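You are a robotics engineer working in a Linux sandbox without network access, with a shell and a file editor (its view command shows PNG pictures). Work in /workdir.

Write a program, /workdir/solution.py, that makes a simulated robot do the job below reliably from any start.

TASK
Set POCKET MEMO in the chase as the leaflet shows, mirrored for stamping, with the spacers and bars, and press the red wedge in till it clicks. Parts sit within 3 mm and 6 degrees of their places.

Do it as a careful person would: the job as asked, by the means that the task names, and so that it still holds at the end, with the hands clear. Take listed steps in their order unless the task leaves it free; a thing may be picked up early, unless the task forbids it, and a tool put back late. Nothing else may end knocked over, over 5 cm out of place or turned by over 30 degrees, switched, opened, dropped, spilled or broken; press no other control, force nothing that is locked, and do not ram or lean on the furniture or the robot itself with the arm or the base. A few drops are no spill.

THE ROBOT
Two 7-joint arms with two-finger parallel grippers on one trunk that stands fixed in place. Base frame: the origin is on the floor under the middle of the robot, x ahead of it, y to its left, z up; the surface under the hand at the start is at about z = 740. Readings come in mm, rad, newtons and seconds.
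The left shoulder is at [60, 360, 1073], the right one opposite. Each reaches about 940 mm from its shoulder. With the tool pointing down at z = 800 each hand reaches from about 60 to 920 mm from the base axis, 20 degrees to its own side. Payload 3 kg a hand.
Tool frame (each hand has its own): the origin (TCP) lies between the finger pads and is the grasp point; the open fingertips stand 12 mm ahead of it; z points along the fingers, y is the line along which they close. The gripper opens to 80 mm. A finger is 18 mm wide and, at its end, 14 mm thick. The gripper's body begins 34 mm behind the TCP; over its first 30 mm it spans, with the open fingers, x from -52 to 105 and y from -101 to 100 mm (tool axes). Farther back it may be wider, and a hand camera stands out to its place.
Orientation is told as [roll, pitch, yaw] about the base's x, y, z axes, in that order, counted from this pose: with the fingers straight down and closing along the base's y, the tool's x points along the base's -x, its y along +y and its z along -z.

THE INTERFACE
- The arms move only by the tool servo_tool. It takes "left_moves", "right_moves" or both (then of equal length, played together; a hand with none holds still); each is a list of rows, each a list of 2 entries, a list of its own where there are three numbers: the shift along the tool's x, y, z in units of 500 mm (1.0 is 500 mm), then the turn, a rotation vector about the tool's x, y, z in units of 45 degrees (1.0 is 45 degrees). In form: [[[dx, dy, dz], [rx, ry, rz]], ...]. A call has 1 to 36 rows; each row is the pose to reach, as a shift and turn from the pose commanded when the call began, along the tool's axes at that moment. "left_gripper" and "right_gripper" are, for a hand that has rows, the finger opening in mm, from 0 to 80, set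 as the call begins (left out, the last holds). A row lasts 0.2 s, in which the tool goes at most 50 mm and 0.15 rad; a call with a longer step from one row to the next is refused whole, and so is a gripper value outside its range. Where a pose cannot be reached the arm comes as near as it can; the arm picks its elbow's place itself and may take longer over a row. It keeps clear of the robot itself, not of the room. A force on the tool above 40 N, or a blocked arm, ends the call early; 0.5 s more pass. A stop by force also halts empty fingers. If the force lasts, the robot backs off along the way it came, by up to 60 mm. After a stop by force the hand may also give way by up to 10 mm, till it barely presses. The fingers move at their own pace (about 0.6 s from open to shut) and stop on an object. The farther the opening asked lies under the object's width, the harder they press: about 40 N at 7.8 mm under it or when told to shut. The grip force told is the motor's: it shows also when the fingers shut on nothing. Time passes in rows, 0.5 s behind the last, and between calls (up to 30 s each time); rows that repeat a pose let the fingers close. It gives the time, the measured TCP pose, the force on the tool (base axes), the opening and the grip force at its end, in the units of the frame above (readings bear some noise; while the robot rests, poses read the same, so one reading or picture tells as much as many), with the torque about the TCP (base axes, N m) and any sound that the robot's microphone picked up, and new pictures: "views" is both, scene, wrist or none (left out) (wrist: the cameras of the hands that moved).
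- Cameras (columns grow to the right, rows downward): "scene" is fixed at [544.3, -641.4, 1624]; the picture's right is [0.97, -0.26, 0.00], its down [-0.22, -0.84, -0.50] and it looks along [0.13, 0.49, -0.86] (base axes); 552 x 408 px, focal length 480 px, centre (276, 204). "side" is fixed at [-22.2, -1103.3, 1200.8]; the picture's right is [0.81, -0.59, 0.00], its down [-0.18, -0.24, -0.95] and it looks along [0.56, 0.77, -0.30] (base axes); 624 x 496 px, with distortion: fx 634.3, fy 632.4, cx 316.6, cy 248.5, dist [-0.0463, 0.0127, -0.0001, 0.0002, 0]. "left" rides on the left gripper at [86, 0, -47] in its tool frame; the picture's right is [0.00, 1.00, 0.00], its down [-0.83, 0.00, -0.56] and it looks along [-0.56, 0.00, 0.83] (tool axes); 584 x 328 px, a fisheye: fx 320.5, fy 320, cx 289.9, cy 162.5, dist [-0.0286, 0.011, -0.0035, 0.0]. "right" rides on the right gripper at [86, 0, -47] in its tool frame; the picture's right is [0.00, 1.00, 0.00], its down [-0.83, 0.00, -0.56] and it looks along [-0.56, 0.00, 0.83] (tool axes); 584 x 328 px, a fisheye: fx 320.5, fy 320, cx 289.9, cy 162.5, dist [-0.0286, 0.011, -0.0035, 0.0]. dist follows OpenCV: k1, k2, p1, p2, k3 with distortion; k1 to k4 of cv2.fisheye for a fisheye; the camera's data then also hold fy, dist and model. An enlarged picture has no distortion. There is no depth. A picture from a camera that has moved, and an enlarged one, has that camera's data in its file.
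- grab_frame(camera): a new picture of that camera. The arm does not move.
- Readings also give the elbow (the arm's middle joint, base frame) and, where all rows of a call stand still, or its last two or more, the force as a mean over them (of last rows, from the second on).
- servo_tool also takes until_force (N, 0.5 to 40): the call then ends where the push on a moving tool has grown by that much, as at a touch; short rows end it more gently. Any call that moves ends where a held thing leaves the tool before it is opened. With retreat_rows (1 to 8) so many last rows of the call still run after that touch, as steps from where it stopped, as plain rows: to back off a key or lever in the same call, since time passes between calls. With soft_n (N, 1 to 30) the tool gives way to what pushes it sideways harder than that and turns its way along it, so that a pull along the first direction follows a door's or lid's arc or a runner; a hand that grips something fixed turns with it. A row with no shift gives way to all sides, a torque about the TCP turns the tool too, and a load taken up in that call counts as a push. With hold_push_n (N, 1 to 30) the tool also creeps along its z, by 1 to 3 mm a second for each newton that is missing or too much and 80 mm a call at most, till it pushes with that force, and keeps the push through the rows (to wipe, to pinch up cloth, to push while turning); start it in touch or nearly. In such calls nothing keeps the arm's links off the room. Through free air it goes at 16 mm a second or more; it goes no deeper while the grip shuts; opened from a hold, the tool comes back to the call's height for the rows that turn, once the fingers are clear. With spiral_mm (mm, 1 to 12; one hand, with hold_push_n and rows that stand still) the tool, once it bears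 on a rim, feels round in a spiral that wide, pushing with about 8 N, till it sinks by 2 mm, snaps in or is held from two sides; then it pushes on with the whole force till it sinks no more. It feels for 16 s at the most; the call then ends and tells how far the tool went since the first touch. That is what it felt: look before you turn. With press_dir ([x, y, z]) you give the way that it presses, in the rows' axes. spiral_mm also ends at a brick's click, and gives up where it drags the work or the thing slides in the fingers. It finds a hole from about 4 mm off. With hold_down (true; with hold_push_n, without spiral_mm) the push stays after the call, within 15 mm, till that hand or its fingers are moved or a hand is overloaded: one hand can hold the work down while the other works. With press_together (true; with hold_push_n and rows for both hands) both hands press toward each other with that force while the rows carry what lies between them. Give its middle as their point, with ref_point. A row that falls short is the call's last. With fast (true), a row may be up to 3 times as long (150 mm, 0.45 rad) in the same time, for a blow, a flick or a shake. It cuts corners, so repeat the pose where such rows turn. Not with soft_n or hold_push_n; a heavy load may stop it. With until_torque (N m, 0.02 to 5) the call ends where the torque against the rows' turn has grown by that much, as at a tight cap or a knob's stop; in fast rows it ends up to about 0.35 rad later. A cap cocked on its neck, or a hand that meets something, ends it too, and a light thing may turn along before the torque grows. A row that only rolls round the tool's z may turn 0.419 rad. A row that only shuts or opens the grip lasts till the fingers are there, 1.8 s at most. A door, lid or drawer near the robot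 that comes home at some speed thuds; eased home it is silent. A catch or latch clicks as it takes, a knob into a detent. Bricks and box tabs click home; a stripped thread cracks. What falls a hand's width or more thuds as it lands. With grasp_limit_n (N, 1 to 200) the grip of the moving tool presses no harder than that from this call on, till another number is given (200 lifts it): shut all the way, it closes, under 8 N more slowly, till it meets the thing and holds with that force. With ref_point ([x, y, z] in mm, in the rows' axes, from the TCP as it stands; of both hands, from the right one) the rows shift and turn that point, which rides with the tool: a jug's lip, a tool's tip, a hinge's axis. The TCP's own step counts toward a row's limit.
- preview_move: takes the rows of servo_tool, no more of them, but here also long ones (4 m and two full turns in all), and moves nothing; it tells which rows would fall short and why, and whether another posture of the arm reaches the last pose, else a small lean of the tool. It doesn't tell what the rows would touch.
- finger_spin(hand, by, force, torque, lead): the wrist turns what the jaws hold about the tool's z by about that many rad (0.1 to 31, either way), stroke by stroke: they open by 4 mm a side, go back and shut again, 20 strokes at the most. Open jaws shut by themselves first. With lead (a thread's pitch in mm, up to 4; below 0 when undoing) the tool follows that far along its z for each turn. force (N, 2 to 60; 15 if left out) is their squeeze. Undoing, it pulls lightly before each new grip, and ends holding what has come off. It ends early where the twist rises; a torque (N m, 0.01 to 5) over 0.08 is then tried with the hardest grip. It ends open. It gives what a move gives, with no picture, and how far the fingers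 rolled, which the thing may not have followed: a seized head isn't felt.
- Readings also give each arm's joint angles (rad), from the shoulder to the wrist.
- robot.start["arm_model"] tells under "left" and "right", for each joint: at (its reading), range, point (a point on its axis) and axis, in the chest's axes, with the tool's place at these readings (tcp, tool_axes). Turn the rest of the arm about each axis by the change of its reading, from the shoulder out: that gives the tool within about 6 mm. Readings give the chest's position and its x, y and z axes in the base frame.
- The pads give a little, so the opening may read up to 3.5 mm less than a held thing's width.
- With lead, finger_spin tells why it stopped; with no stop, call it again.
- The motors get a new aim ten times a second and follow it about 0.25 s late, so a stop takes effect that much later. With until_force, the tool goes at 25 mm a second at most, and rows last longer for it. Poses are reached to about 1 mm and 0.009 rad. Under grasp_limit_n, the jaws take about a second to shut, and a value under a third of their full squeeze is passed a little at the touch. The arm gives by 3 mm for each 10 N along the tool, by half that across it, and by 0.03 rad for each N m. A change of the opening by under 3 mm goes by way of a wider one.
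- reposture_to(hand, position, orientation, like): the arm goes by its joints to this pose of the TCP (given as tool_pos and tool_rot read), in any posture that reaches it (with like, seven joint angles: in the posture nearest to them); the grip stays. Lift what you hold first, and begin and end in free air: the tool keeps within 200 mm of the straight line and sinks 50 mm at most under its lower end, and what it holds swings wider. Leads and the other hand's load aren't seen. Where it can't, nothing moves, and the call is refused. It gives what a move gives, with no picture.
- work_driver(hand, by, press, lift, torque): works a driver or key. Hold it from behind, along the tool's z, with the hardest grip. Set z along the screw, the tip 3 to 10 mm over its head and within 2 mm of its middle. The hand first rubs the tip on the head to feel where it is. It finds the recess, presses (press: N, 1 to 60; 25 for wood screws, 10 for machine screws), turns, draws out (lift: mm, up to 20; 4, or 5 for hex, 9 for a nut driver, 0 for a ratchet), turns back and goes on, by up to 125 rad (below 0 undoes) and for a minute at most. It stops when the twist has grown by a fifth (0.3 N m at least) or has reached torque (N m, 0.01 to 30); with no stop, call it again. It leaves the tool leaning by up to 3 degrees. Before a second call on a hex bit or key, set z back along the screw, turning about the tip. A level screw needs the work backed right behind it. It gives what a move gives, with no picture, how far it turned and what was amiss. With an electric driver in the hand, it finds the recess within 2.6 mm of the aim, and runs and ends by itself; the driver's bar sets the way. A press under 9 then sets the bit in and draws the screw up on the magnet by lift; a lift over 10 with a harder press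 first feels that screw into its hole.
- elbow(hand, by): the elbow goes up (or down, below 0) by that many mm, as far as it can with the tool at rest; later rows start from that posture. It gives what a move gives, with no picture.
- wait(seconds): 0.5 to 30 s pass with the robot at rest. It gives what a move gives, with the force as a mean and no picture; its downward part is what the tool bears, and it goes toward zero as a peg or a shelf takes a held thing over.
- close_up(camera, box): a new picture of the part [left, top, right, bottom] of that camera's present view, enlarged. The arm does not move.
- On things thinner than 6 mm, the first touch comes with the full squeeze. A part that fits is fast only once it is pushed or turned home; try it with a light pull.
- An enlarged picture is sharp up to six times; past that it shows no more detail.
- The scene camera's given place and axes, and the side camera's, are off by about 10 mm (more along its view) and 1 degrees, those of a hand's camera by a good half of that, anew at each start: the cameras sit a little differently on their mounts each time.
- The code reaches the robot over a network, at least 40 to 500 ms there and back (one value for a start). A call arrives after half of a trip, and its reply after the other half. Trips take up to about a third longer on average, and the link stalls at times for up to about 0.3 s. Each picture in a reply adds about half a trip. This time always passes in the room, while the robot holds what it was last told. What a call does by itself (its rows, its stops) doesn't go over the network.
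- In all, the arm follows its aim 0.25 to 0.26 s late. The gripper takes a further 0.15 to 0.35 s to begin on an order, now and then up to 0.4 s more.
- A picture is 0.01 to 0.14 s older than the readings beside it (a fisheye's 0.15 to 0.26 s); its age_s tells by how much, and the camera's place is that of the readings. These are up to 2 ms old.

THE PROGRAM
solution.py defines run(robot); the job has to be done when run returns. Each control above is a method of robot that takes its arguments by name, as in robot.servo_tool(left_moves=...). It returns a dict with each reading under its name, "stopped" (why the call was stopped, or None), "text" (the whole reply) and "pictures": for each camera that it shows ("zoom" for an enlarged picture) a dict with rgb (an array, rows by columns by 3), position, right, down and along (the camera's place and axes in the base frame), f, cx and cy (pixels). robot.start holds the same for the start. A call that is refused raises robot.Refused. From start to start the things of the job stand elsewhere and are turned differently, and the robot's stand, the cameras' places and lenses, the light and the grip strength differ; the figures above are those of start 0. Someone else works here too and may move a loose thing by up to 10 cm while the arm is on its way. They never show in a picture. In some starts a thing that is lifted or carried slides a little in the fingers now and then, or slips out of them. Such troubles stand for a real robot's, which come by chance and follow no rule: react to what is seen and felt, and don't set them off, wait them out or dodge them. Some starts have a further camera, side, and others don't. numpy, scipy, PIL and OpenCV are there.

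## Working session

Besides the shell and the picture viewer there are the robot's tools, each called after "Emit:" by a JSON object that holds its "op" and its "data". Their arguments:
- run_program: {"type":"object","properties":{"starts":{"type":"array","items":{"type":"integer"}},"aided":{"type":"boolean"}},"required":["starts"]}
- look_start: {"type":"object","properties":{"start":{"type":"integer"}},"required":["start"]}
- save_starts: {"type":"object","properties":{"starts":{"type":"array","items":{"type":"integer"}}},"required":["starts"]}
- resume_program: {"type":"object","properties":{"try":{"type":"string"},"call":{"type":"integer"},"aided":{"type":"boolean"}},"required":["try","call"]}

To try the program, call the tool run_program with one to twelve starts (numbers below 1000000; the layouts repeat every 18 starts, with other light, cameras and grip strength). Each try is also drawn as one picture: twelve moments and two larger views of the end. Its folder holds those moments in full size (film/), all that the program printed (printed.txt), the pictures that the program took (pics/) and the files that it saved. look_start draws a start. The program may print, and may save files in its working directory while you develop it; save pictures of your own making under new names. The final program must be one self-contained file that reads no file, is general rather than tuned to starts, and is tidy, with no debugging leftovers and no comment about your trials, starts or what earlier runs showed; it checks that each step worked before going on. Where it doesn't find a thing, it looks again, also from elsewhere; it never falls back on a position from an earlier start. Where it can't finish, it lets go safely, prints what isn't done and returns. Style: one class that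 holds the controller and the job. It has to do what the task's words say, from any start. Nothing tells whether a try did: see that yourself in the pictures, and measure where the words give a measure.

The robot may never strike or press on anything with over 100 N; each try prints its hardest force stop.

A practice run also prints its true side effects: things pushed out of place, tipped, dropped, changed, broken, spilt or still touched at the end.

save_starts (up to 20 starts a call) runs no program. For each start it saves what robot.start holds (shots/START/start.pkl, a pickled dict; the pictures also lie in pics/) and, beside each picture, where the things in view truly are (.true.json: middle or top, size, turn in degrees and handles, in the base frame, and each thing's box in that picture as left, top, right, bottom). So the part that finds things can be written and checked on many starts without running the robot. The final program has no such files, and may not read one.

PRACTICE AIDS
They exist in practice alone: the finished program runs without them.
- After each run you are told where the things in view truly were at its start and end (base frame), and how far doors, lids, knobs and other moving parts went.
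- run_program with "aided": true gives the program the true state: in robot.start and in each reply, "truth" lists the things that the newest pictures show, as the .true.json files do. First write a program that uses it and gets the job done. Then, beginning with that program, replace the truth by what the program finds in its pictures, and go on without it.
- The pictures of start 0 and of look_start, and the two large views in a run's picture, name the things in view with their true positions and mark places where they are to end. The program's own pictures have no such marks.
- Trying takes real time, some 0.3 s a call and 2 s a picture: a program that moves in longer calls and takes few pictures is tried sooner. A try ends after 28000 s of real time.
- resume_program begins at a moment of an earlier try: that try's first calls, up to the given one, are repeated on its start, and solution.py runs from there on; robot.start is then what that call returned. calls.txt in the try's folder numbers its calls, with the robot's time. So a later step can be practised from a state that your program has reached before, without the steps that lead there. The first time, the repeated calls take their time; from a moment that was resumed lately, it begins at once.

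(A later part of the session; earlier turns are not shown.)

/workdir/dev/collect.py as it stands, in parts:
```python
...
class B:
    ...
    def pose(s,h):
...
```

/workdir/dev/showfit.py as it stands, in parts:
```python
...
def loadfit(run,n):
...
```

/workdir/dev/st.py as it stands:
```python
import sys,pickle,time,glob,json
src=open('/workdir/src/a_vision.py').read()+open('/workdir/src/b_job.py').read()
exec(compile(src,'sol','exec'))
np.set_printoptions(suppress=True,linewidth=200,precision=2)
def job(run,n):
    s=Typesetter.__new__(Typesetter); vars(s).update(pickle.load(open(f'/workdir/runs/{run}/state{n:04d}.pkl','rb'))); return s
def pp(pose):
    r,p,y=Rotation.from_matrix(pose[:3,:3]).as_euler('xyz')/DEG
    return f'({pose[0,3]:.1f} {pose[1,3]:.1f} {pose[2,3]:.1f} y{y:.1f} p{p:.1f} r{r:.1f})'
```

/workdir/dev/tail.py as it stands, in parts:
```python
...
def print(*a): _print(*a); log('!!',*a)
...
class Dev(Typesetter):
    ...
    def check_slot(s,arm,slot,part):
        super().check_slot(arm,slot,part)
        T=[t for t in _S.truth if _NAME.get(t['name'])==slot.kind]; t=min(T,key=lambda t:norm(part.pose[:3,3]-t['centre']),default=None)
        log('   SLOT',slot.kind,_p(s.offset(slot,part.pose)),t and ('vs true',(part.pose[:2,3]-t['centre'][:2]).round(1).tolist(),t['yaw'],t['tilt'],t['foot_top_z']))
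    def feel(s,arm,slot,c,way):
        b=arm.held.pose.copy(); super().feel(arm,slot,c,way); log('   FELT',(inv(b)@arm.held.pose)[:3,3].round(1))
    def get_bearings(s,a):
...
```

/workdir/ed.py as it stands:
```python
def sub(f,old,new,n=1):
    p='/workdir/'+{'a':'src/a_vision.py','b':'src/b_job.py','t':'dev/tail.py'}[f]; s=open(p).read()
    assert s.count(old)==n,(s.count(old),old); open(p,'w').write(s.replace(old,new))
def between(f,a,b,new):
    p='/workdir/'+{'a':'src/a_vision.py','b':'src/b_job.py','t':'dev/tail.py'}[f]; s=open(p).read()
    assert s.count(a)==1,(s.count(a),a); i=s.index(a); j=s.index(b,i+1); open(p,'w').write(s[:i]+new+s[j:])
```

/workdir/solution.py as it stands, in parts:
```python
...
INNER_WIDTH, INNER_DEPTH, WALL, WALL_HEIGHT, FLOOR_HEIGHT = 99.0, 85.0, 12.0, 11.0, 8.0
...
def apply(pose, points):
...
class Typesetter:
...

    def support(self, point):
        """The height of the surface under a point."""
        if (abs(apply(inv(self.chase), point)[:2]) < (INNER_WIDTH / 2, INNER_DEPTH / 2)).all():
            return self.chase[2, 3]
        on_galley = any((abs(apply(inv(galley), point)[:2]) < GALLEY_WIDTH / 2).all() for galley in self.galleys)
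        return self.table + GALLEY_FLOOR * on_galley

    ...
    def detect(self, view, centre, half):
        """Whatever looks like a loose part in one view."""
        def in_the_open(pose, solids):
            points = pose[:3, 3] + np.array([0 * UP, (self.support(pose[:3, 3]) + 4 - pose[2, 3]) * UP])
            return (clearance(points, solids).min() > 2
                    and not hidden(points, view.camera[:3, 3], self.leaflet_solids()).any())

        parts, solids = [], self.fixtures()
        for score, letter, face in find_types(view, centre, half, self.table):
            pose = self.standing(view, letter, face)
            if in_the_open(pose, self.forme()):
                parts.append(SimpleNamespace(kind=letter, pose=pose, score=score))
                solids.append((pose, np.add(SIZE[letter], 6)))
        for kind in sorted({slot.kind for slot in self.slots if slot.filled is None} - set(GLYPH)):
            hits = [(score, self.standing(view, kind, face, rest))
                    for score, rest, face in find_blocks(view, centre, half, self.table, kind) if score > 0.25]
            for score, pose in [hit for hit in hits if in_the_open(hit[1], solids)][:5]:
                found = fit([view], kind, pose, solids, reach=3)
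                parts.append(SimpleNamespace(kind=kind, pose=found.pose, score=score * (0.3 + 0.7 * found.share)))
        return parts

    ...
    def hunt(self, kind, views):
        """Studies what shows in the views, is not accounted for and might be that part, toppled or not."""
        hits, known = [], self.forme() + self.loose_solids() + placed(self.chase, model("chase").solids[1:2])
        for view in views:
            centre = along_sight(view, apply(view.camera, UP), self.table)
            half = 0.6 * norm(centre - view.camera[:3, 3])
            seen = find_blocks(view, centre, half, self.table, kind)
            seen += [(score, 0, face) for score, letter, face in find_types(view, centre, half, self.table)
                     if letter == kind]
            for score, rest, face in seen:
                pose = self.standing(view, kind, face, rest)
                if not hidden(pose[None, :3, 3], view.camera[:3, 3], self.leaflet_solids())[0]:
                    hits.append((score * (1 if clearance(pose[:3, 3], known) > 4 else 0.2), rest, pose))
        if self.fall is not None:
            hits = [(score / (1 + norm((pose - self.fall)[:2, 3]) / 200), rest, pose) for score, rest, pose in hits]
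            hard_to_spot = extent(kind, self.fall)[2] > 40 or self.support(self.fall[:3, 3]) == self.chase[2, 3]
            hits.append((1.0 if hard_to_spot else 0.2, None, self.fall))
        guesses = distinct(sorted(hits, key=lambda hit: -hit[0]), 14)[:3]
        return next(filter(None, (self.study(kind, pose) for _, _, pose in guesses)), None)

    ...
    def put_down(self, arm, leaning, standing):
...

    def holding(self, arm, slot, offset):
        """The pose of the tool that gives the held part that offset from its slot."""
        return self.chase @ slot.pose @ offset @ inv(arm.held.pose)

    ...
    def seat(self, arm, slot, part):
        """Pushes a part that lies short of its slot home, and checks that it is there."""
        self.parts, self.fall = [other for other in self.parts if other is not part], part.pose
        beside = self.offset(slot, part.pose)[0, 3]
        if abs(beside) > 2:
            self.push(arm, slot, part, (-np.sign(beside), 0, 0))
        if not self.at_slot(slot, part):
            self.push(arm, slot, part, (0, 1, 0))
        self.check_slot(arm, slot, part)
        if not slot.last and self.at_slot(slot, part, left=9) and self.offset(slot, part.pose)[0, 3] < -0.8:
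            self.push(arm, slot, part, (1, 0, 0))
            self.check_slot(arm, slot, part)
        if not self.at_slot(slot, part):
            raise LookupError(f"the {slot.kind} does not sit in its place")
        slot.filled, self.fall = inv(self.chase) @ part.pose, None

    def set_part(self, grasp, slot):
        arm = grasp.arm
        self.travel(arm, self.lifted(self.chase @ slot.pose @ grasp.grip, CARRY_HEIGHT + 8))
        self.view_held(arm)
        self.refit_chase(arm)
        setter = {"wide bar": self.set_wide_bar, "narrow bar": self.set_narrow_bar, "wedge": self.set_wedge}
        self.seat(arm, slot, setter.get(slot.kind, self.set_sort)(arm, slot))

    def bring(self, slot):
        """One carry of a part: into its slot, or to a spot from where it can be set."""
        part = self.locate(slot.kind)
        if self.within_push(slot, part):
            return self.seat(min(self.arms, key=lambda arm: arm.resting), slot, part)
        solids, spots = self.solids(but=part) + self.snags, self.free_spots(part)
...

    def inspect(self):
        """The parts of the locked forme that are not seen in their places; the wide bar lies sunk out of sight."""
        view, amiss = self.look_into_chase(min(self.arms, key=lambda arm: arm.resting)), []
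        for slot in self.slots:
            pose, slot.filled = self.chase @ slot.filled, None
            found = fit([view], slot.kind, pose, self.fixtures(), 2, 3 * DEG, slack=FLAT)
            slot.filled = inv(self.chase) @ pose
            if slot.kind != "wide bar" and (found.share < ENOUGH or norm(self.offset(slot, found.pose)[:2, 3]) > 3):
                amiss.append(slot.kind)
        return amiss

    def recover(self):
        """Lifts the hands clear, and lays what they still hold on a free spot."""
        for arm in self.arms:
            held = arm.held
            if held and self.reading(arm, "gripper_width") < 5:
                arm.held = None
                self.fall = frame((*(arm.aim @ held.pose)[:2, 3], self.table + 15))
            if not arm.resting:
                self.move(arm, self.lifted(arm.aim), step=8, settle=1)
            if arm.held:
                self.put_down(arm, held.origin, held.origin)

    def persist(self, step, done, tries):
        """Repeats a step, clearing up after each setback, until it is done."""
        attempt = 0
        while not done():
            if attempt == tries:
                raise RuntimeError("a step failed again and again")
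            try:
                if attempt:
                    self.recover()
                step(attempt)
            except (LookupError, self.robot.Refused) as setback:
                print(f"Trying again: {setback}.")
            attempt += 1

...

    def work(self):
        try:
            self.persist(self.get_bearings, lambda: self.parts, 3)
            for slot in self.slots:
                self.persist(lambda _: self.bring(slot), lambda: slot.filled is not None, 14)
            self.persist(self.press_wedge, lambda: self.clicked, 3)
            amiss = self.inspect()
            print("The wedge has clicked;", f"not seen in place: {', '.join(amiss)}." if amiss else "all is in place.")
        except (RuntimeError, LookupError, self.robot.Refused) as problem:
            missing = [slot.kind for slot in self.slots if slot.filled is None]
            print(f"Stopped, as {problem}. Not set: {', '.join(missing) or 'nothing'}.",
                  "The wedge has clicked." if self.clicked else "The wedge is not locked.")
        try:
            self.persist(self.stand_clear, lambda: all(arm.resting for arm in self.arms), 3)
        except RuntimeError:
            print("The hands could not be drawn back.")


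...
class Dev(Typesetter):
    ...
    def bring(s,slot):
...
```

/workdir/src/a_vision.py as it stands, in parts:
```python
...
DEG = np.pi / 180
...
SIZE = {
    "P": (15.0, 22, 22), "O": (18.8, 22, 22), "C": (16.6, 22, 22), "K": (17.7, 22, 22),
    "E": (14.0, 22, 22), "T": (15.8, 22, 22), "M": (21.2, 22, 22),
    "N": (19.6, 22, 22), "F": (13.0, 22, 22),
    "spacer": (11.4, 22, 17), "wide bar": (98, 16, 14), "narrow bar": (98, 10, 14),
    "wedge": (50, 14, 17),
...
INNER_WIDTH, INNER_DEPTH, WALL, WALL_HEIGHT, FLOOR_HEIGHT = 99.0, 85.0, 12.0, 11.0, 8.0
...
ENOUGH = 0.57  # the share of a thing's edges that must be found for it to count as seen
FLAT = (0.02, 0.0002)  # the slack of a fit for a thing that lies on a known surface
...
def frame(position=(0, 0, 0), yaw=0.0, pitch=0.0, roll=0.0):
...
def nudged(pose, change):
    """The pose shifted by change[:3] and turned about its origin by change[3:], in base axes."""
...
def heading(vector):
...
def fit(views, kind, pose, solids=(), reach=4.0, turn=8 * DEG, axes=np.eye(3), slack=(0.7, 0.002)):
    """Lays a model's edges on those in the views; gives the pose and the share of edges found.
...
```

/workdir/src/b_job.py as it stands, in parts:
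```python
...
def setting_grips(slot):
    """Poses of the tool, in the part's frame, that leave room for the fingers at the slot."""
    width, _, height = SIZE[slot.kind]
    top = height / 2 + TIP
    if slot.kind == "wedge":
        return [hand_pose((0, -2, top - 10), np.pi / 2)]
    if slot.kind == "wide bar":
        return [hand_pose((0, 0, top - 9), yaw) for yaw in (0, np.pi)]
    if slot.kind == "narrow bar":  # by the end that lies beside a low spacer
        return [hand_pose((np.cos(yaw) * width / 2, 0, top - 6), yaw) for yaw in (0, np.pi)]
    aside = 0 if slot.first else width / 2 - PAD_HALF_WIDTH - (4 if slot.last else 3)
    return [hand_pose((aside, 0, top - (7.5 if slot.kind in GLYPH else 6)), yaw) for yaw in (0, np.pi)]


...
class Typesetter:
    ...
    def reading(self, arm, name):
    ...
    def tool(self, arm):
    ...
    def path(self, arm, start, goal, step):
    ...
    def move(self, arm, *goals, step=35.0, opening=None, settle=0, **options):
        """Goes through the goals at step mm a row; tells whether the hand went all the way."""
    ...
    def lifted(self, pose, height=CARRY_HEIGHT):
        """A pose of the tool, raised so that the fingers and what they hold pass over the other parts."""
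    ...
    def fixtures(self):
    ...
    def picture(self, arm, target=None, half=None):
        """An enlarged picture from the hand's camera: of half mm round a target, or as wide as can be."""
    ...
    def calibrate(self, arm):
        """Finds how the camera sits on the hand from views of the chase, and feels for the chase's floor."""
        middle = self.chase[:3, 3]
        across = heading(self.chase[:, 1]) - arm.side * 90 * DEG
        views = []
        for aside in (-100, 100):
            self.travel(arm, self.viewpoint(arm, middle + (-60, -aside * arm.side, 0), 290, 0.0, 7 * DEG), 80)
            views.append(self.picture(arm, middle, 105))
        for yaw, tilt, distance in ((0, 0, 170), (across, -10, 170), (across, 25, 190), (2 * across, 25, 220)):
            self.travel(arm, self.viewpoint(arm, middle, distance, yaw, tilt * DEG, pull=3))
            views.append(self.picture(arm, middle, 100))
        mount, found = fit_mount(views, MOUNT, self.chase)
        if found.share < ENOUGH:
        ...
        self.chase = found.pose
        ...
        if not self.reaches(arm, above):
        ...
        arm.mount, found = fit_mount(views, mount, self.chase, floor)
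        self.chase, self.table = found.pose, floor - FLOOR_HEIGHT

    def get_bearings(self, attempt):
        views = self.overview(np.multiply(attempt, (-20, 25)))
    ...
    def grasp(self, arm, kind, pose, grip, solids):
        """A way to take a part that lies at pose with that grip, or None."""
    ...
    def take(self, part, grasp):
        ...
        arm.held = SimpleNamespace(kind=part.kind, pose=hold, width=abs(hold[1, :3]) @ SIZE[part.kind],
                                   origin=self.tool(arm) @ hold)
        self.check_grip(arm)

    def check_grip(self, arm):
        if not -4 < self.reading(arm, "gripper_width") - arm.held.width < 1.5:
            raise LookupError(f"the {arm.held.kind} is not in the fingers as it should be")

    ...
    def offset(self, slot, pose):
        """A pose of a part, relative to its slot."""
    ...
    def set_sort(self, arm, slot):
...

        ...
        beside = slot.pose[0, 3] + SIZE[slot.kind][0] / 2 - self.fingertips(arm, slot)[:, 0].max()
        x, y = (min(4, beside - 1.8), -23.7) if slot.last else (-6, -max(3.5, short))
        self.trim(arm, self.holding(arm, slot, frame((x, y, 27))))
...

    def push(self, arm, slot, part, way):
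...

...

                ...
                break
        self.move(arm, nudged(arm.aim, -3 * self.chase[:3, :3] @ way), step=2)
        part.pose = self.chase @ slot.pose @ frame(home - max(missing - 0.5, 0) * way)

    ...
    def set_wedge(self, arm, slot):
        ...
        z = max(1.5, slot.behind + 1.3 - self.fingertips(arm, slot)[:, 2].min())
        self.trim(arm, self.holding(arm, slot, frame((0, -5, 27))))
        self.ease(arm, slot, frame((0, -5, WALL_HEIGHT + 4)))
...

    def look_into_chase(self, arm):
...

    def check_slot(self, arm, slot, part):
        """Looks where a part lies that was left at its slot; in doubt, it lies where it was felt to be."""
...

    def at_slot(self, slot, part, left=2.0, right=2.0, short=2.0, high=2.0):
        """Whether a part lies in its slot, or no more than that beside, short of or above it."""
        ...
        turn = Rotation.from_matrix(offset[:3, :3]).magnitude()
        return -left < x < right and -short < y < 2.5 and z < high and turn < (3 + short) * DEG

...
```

```bash
cd /workdir && python3 - <<'E'
from ed import *
sub('b','''        self.move(arm, nudged(arm.aim, -3 * self.chase[:3, :3] @ way), step=2)
''','''        clear = nudged(arm.aim, -3 * self.chase[:3, :3] @ way)
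        self.move(arm, clear, clear, self.lifted(clear, 50), step=5)
''')
sub('b','''        self.chase, self.table = found.pose, floor - FLOOR_HEIGHT
''','''        self.chase, self.table = found.pose, floor - FLOOR_HEIGHT
        self.move(arm, self.lifted(arm.aim), step=12)
''')
sub('b','''                                   origin=self.tool(arm) @ hold)
        self.check_grip(arm)
''','''                                   origin=self.tool(arm) @ hold)
        if grasp.spot:  # a part taken askew may stay so, held by two of its edges
            askew = abs(grasp.grip[:3, 1]) @ SIZE[part.kind]
            arm.held.width = max(arm.held.width, min(self.reading(arm, "gripper_width"), askew))
        self.check_grip(arm)
''')
sub('b','(4 if slot.last else 3)','(0.4 * width if slot.last else 3)')
sub('b','(min(4, beside - 1.8), -23.7)','(0.55 * (beside - 1.05), -23.7)')
sub('b','frame((0, -5, ','frame((0, -7.5, ',4)
between('b','    def check_slot(self, arm, slot, part):','    def at_slot(','''    def fit_in_chase(self, view, kind, pose):
        """Fits a part at or short of a pose; in doubt, it lies where it is expected."""
        fits = [fit([view], kind, pose @ frame((0, -short, 0)), self.fixtures(), reach, turn * DEG, slack=FLAT)
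                for short, reach, turn in ((0, 0.8, 1), (0, 2.5, 6), (6, 9, 6))]
        return max(fits, key=lambda found: found.strength + 0.1 * (found is fits[0] and found.share > 0.75))

    def check_slot(self, arm, slot, part):
        """Looks where a part lies that was left at its slot; gives a view of the whole chase."""
        whole = self.look_into_chase(arm)
        view = self.picture(arm, part.pose[:3, 3], max(SIZE[slot.kind]) / 2 + 20)
        found = self.fit_in_chase(view, slot.kind, part.pose)
        if found.share < ENOUGH:
            raise LookupError(f"the {slot.kind} is not where it was left")
        part.pose = found.pose
        return whole

''')
sub('t','''        super().check_slot(arm,slot,part)
''','''        view=super().check_slot(arm,slot,part)
''')
sub('t','''t['yaw'],t['tilt'],t['foot_top_z']))
''','''t['yaw'],t['tilt'],t['foot_top_z']))
        return view
''')
E
cat > dev/proof.py <<'E'
import sys,re,warnings; sys.path.insert(0,'/workdir/dev'); warnings.simplefilter('ignore')
from showfit import *
import glob,os
from multiprocessing import Pool
def one(d):
    cv2.setNumThreads(1)
    run=os.path.basename(d); out=[]
    for f in sorted(glob.glob(d+'/state*.pkl')):
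        n=int(f[-8:-4])
        if not os.path.exists(f'{d}/fit{n-1:04d}.pkl'): continue
        vs,kind,*_=loadfit(run,n-1)
        if kind!='chase': continue
        s=job(run,n)
        for i,slot in enumerate(s.slots):
            if slot.filled is None: continue
            keep,slot.filled=slot.filled,None
            r=s.fit_in_chase(vs[0],slot.kind,s.chase@keep); slot.filled=keep
            o=s.offset(slot,r.pose)
            out.append((run,n,i,slot.kind,round(r.share,2),round(r.strength,2),r.sought,round(o[0,3],1),round(o[1,3],1),round(heading(o[:,0])/DEG,1)))
    return out
if __name__=='__main__':
    t=time.time(); rows=sum(Pool(8).map(one,sorted(sum((glob.glob(f'/workdir/runs/{p}*') for p in sys.argv[1:]),[]))),[])
    pickle.dump(rows,open('/tmp/proof.pkl','wb')); print(len(rows),time.time()-t)
    for r in rows:
        if r[3]!='wide bar' and (r[4]<.6 or max(abs(r[7]),abs(r[8]))>2.5): print(*r)
E
nproc; OMP_NUM_THREADS=1 timeout 560 python3 dev/proof.py 031 032 033 | head -70
```

```text
2
2135 50.36194729804993
031_start0 446 9 E 0.83 0.67 47 -0.0 -2.6 -0.4
031_start0 491 9 E 0.78 0.57 45 0.0 -2.7 0.3
031_start0 522 9 E 0.71 0.57 45 -0.0 -2.7 -0.4
031_start13 339 0 P 0.58 0.47 43 -0.1 0.3 0.0
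031_start13 383 0 P 0.58 0.46 43 -0.1 0.3 -0.7
031_start13 544 0 P 0.58 0.46 43 -0.2 0.2 -0.3
031_start13 571 0 P 0.58 0.47 43 -0.1 0.2 -0.1
032_start17 460 3 K 0.57 0.44 42 -0.1 0.2 0.0
033_start12 271 4 E 0.57 0.4 47 0.0 0.3 0.4
033_start12 420 5 T 0.58 0.38 36 -0.9 0.1 0.1
033_start12 546 4 E 0.58 0.43 45 -0.2 0.2 0.6
033_start12 546 9 E 0.57 0.44 46 -0.0 0.1 -0.1
033_start12 572 9 E 0.57 0.4 53 0.0 0.3 -0.4
033_start2 597 2 C 0.59 0.48 46 0.1 0.2 1.1
033_start7 495 11 O 0.85 0.59 55 -1.1 -13.0 -1.1
```

```bash
cd /workdir && python3 - <<'E'
import pickle
r=pickle.load(open('/tmp/proof.pkl','rb'))
for x in sorted((x for x in r if x[3]!='wide bar'),key=lambda x:x[5])[:5]: print(*x)
for x in sorted((x for x in r if x[3]!='wide bar'),key=lambda x:x[6])[:3]: print(*x)
for x in sorted((x for x in r if x[3]!='wide bar'),key=lambda x:-abs(x[9]))[:3]: print(*x)
from ed import *
sub('b','''        self.check_slot(arm, slot, part)
        if not slot.last and''','''        view = self.check_slot(arm, slot, part)
        if not slot.last and''')
sub('b','''            self.check_slot(arm, slot, part)
''','''            view = self.check_slot(arm, slot, part)
''')
sub('b','''        slot.filled, self.fall = inv(self.chase) @ part.pose, None

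''','''        slot.filled, self.fall = inv(self.chase) @ part.pose, None
        self.proofread(view)

    def proofread(self, view):
        """Looks over what has been set, but for the sunken wide bar; a part out of its place is loose again."""
        for slot in self.slots:
            if slot.filled is not None and slot.kind != "wide bar":
                filled, slot.filled = slot.filled, None
                found = self.fit_in_chase(view, slot.kind, self.chase @ filled)
                if found.sought and (found.strength < 0.27 or not self.at_slot(slot, found, 3, 3, 3.5)):
                    self.fall = found.pose
                    raise LookupError(f"the {slot.kind} has left its place")
                slot.filled = filled

''')
between('b','    def inspect(self):','    def recover(','')
between('b','    def work(self):','        except (RuntimeError','''    def work(self):
        try:
            self.persist(self.get_bearings, lambda: self.parts, 3)
            for rest in reversed(range(len(self.slots))):
                self.persist(lambda _: self.bring(self.open_slots()[0]), lambda: len(self.open_slots()) == rest, 14)
            self.persist(self.press_wedge, lambda: self.clicked, 3)
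            self.proofread(self.look_into_chase(min(self.arms, key=lambda arm: arm.resting)))
            print("All is in place, and the wedge has clicked.")
''')
sub('b','''            missing = [slot.kind for slot in self.slots if slot.filled is None]
''','''            missing = [slot.kind for slot in self.open_slots()]
''')
sub('b','''{slot.kind for slot in self.slots if slot.filled is None}''','''{slot.kind for slot in self.open_slots()}''')
sub('b','''    def holding(self, arm, slot, offset):''','''    def open_slots(self):
        return [slot for slot in self.slots if slot.filled is None]

    def holding(self, arm, slot, offset):''')
between('b','    def recover(self):','    def persist(','''    def recover(self):
        """Lifts the hands clear, and lays what they still hold back where it came from."""
        for arm in self.arms:
            held, over_chase = arm.held, arm.held and self.in_chase(arm.aim @ arm.held.pose)
            if held and self.reading(arm, "gripper_width") < 5:
                arm.held = None
                self.fall = frame((*(arm.aim @ held.pose)[:2, 3], self.table + 15))
            if not arm.resting:
                self.move(arm, self.lifted(arm.aim), step=8, settle=1)
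            if arm.held:
                self.put_down(arm, held.origin, held.origin)
                if over_chase and self.fall is None:
                    self.proofread(self.look_into_chase(arm))

''')
between('b','    def support(self, point):','        on_galley','''    def in_chase(self, point):
        return (abs(apply(inv(self.chase), point)[:2]) < (INNER_WIDTH / 2, INNER_DEPTH / 2)).all()

    def support(self, point):
        """The height of the surface under a point."""
        if self.in_chase(point):
            return self.chase[2, 3]
''')
sub('b','self.in_chase(arm.aim @ arm.held.pose)','self.in_chase((arm.aim @ arm.held.pose)[:3, 3])')
sub('b','self.support(self.fall[:3, 3]) == self.chase[2, 3]','self.in_chase(self.fall[:3, 3])')
sub('b','''            print(f"Stopped, as {problem}.''','''            print(f"Stopped, as {problem}.''')
E
awk 'length>120{print FILENAME": "FNR}' src/*.py; python3 build.py --final; wc -l solution.py
```

```text
033_start12 518 5 T 0.64 0.37 36 -0.9 0.1 -1.0
033_start12 420 5 T 0.58 0.38 36 -0.9 0.1 0.1
031_start1 261 4 E 0.78 0.4 59 0.1 0.0 0.8
031_start1 398 5 T 0.7 0.4 37 -0.2 0.3 0.2
031_start1 457 5 T 0.65 0.4 37 -0.3 0.3 0.3
031_start0 446 7 spacer 1.0 0.88 8 -0.4 -0.2 0.3
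031_start0 548 12 spacer 1.0 0.91 10 0.0 -0.0 0.2
031_start1 354 7 spacer 1.0 0.88 10 0.2 -0.1 -0.0
033_start7 435 1 O 0.71 0.47 49 0.4 0.3 7.9
033_start7 404 1 O 0.69 0.47 49 0.4 0.3 6.1
031_start1 354 1 O 0.71 0.49 49 0.2 0.3 5.3
1477 solution.py
```

```bash
cd /workdir && python3 - <<'E'
from ed import *
sub('b','turn < (3 + short) * DEG','turn < max(10, 3 + short) * DEG')
E
python3 build.py --final
```

```text
(no output)
```

Emit:
{"op": "run_program", "data": {"starts": [32,25]}}

```text
start 32: the program ran to its end; ended at 1130 s after 593 calls; force stops 0; side effects: none; picture: runs/034_start32/film.png
truly, at the start (base frame, mm): letter p type middle [785.0, -349.0, 752.0], turned 21.0 degrees; letter o type middle [917.0, -273.0, 752.0], turned -78.0 degrees; letter c type middle [646.0, 348.0, 752.0], turned 150.0 degrees; letter k type middle [832.0, -264.0, 752.0], turned 63.0 degrees; letter e type middle [561.0, 37.0, 752.0], turned -7.0 degrees; letter t type middle [646.0, -290.0, 756.0], turned -164.0 degrees; blank spacer middle [717.0, -129.0, 748.0], turned 2.0 degrees; letter m type middle [450.0, 60.0, 752.0], turned -69.0 degrees; letter e type middle [756.0, -106.0, 752.0], turned 167.0 degrees; letter m type middle [535.0, -31.0, 752.0], turned 41.0 degrees; letter o type middle [587.0, -443.0, 752.0], turned -158.0 degrees; blank spacer middle [436.0, 270.0, 748.0], turned 77.0 degrees; wide bar middle [388.0, 49.0, 747.0], turned 85.0 degrees; narrow bar middle [701.0, -477.0, 747.0], turned 84.0 degrees; locking wedge middle [843.0, -364.0, 748.0], turned -171.0 degrees; letter f type middle [595.0, -220.0, 756.0], turned -95.0 degrees
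truly, at the end (base frame, mm): letter p type middle [652.0, -122.0, 760.0], turned -90.0 degrees; letter o type middle [614.0, -52.0, 760.0], turned 90.0 degrees; letter c type middle [652.0, -87.0, 760.0], turned -90.0 degrees; letter k type middle [652.0, -70.0, 760.0], turned -90.0 degrees; letter e type middle [652.0, -54.0, 760.0], turned -90.0 degrees; letter t type middle [652.0, -39.0, 760.0], turned -90.0 degrees; blank spacer middle [614.0, -36.0, 756.0], turned -90.0 degrees; letter m type middle [614.0, -72.0, 760.0], turned -90.0 degrees; letter e type middle [614.0, -90.0, 760.0], turned -90.0 degrees; letter m type middle [614.0, -107.0, 760.0], turned -90.0 degrees; letter o type middle [652.0, -105.0, 760.0], turned -90.0 degrees; blank spacer middle [614.0, -124.0, 756.0], turned -90.0 degrees; wide bar middle [633.0, -80.0, 755.0], turned 90.0 degrees; narrow bar middle [598.0, -80.0, 755.0], turned 90.0 degrees; locking wedge middle [585.0, -80.0, 757.0], turned -90.0 degrees; letter f type middle [595.0, -220.0, 756.0], turned -95.0 degrees
Trying again: the left hand was stopped on its way.
All is in place, and the wedge has clicked.

start 25: the program ran to its end; ended at 1095 s after 566 calls; force stops 0; side effects: none; picture: runs/034_start25/film.png
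truly, at the start (base frame, mm): letter p type middle [457.0, -290.0, 752.0], turned -79.0 degrees; letter o type middle [444.0, 43.0, 752.0], turned 166.0 degrees; letter c type middle [438.0, 218.0, 752.0], turned 178.0 degrees; letter k type middle [466.0, -131.0, 752.0], turned 104.0 degrees; letter e type middle [574.0, 220.0, 756.0], turned 71.0 degrees; letter t type middle [643.0, -491.0, 752.0], turned 173.0 degrees; blank spacer middle [535.0, -315.0, 752.0], turned 36.0 degrees; letter m type middle [433.0, -65.0, 752.0], turned 95.0 degrees; letter e type middle [433.0, 337.0, 752.0], turned 69.0 degrees; letter m type middle [710.0, 307.0, 752.0], turned 17.0 degrees; letter o type middle [685.0, -87.0, 752.0], turned 10.0 degrees; blank spacer middle [542.0, 304.0, 748.0], turned 77.0 degrees; wide bar middle [608.0, 324.0, 747.0], turned -113.0 degrees; narrow bar middle [468.0, -443.0, 747.0], turned -107.0 degrees; locking wedge middle [778.0, -391.0, 748.0], turned -26.0 degrees; letter n type middle [666.0, 154.0, 756.0], turned -99.0 degrees
truly, at the end (base frame, mm): letter p type middle [602.0, -72.0, 760.0], turned -90.0 degrees; letter o type middle [602.0, -55.0, 760.0], turned 90.0 degrees; letter c type middle [602.0, -38.0, 760.0], turned -90.0 degrees; letter k type middle [602.0, -20.0, 760.0], turned -90.0 degrees; letter e type middle [602.0, -4.0, 760.0], turned -90.0 degrees; letter t type middle [602.0, 12.0, 760.0], turned -90.0 degrees; blank spacer middle [564.0, -74.0, 756.0], turned 90.0 degrees; letter m type middle [564.0, -57.0, 760.0], turned -90.0 degrees; letter e type middle [564.0, -40.0, 760.0], turned -90.0 degrees; letter m type middle [564.0, -22.0, 760.0], turned -90.0 degrees; letter o type middle [564.0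, -2.0, 760.0], turned -90.0 degrees; blank spacer middle [564.0, 13.0, 756.0], turned -90.0 degrees; wide bar middle [583.0, -30.0, 755.0], turned 90.0 degrees; narrow bar middle [548.0, -30.0, 755.0], turned 90.0 degrees; locking wedge middle [535.0, -30.0, 757.0], turned -90.0 degrees; letter f type middle [564.0, -186.0, 756.0], turned -99.0 degrees
All is in place, and the wedge has clicked.
```

View /workdir/runs/034_start32/film.png

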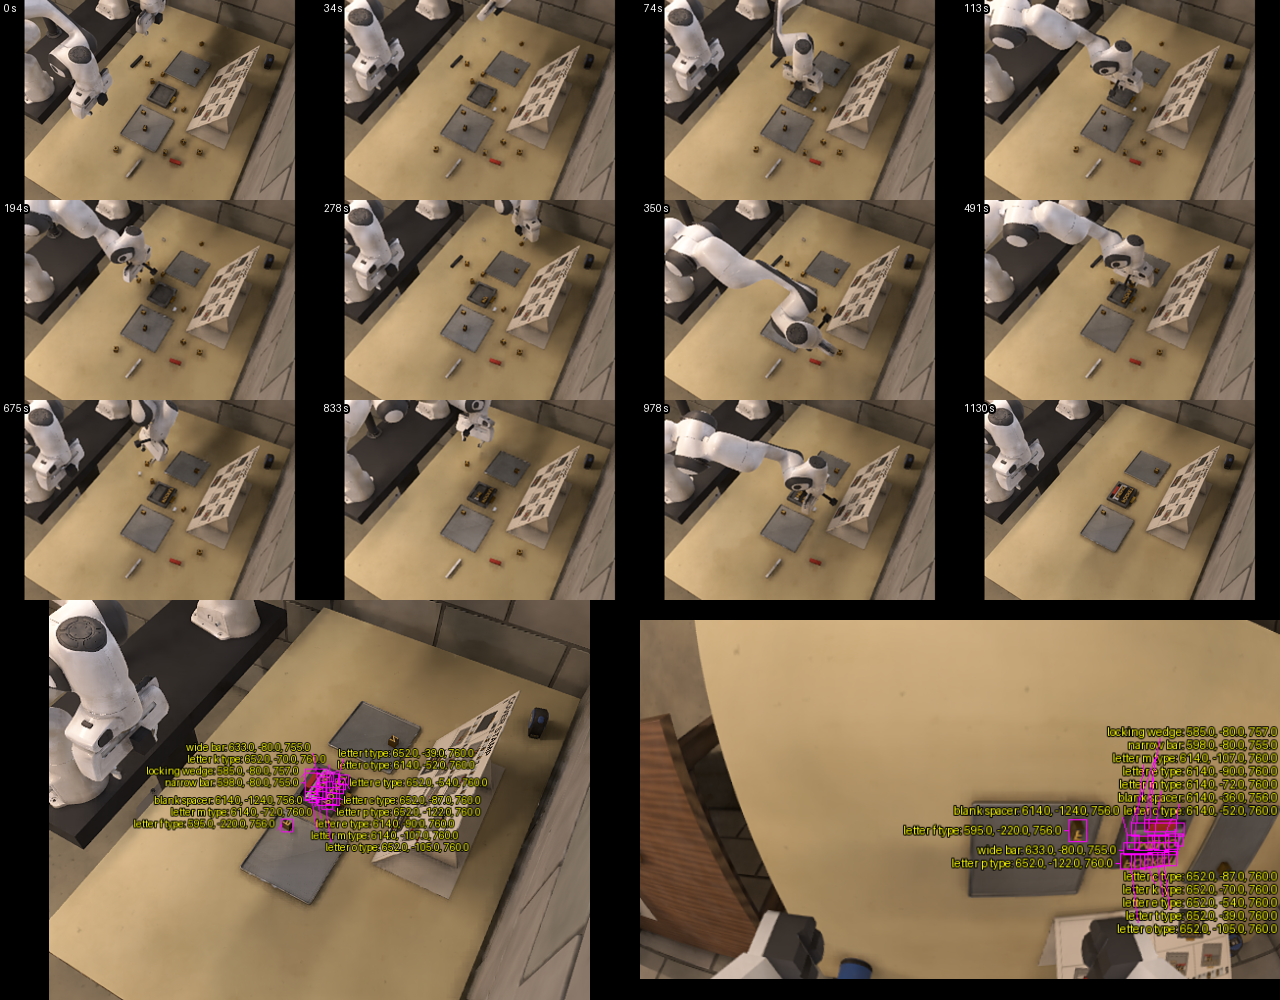

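```bash
cd /workdir && mkdir -p keep && cp solution.py keep/final_034.py && cp -r src keep/src_034 && cat dev/scatter.py | head -60; ls runs/034_start32 runs/034_start32/film
```

```text
def run(robot):
    s=Dev(_Robot(robot)); vars(s).update(pickle.loads(bytes.fromhex(RESUME[1]))); _S.n=RESUME[0]
    g0,g1=sorted(s.galleys,key=lambda g:g[1,3]); C=lambda x,y:apply(s.chase,(x,y,0))[:2]; G=lambda g,x,y:g[:2,3]+(x,y)
    plan=eval(PLAN); spots=[]
    for kind,xy,yaw,tilt,h in plan:
        part=max((p for p in s.parts if p.kind==kind),key=lambda p:p.score); slot=[x for x in s.slots if x.kind==kind][0]
        try:
            part=s.examine(part)
            g=s.shifting_grasp(slot,part.pose,s.solids(part),s.free_spots(part),2); s.take(part,g); arm=g.arm
            T=hand_pose((0,0,0),yaw*DEG,tilt*DEG); T[:3,3]=np.r_[xy,s.table+h]-(T@arm.held.pose)[:3,3]
            s.travel(arm,s.lifted(T,90)); s.move(arm,T,step=8,until_force=6); s.move(arm,opening=80,settle=4); arm.held=None
            s.move(arm,s.lifted(arm.aim,90)); spots.append((kind,xy))
        except Exception as e: log('skip',kind,e); s.arms[0].held=s.arms[1].held=None
    def strip(v): return SimpleNamespace(**{**vars(v),'arm':None,'image':v.image.astype(np.float16)})
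    truth=[]; views=s.overview(); data={'over':[strip(v) for v in views],'close':[]}
    for kind,xy in spots:
        place=np.r_[xy,s.table+15]; arm=min(s.arms,key=lambda a:norm(place-a.shoulder)); vs=[]; T=[]
        for yaw in (-100,-10,80,150):
            s.travel(arm,s.viewpoint(arm,place,185,s.mid_yaw(arm,place)+(yaw-25)*DEG,-7*DEG,pull=3),80); vs.append(strip(s.picture(arm,place,75))); T+=_S.truth
        t=min((t for t in T if _NAME.get(t['name'])==kind),key=lambda t:norm(place-t['centre']),default=None)
        data['close'].append((kind,place,vs,t)); log('DATA',kind,place.round(),t and (t['centre'],t['yaw'],t['tilt'],t['foot_top_z']))
    pickle.dump(data,open('data.pkl','wb')); s.snapshot(); log('END',_S.n)
runs/034_start32:
calls.txt
film
film.png
pics
printed.txt
solution.py

runs/034_start32/film:
00_0s.png
01_34s.png
02_74s.png
03_113s.png
04_194s.png
05_278s.png
06_350s.png
07_491s.png
08_675s.png
09_833s.png
10_978s.png
11_1130s.png
```

```bash
cd /workdir && python3 build.py
```

```text
(no output)
```

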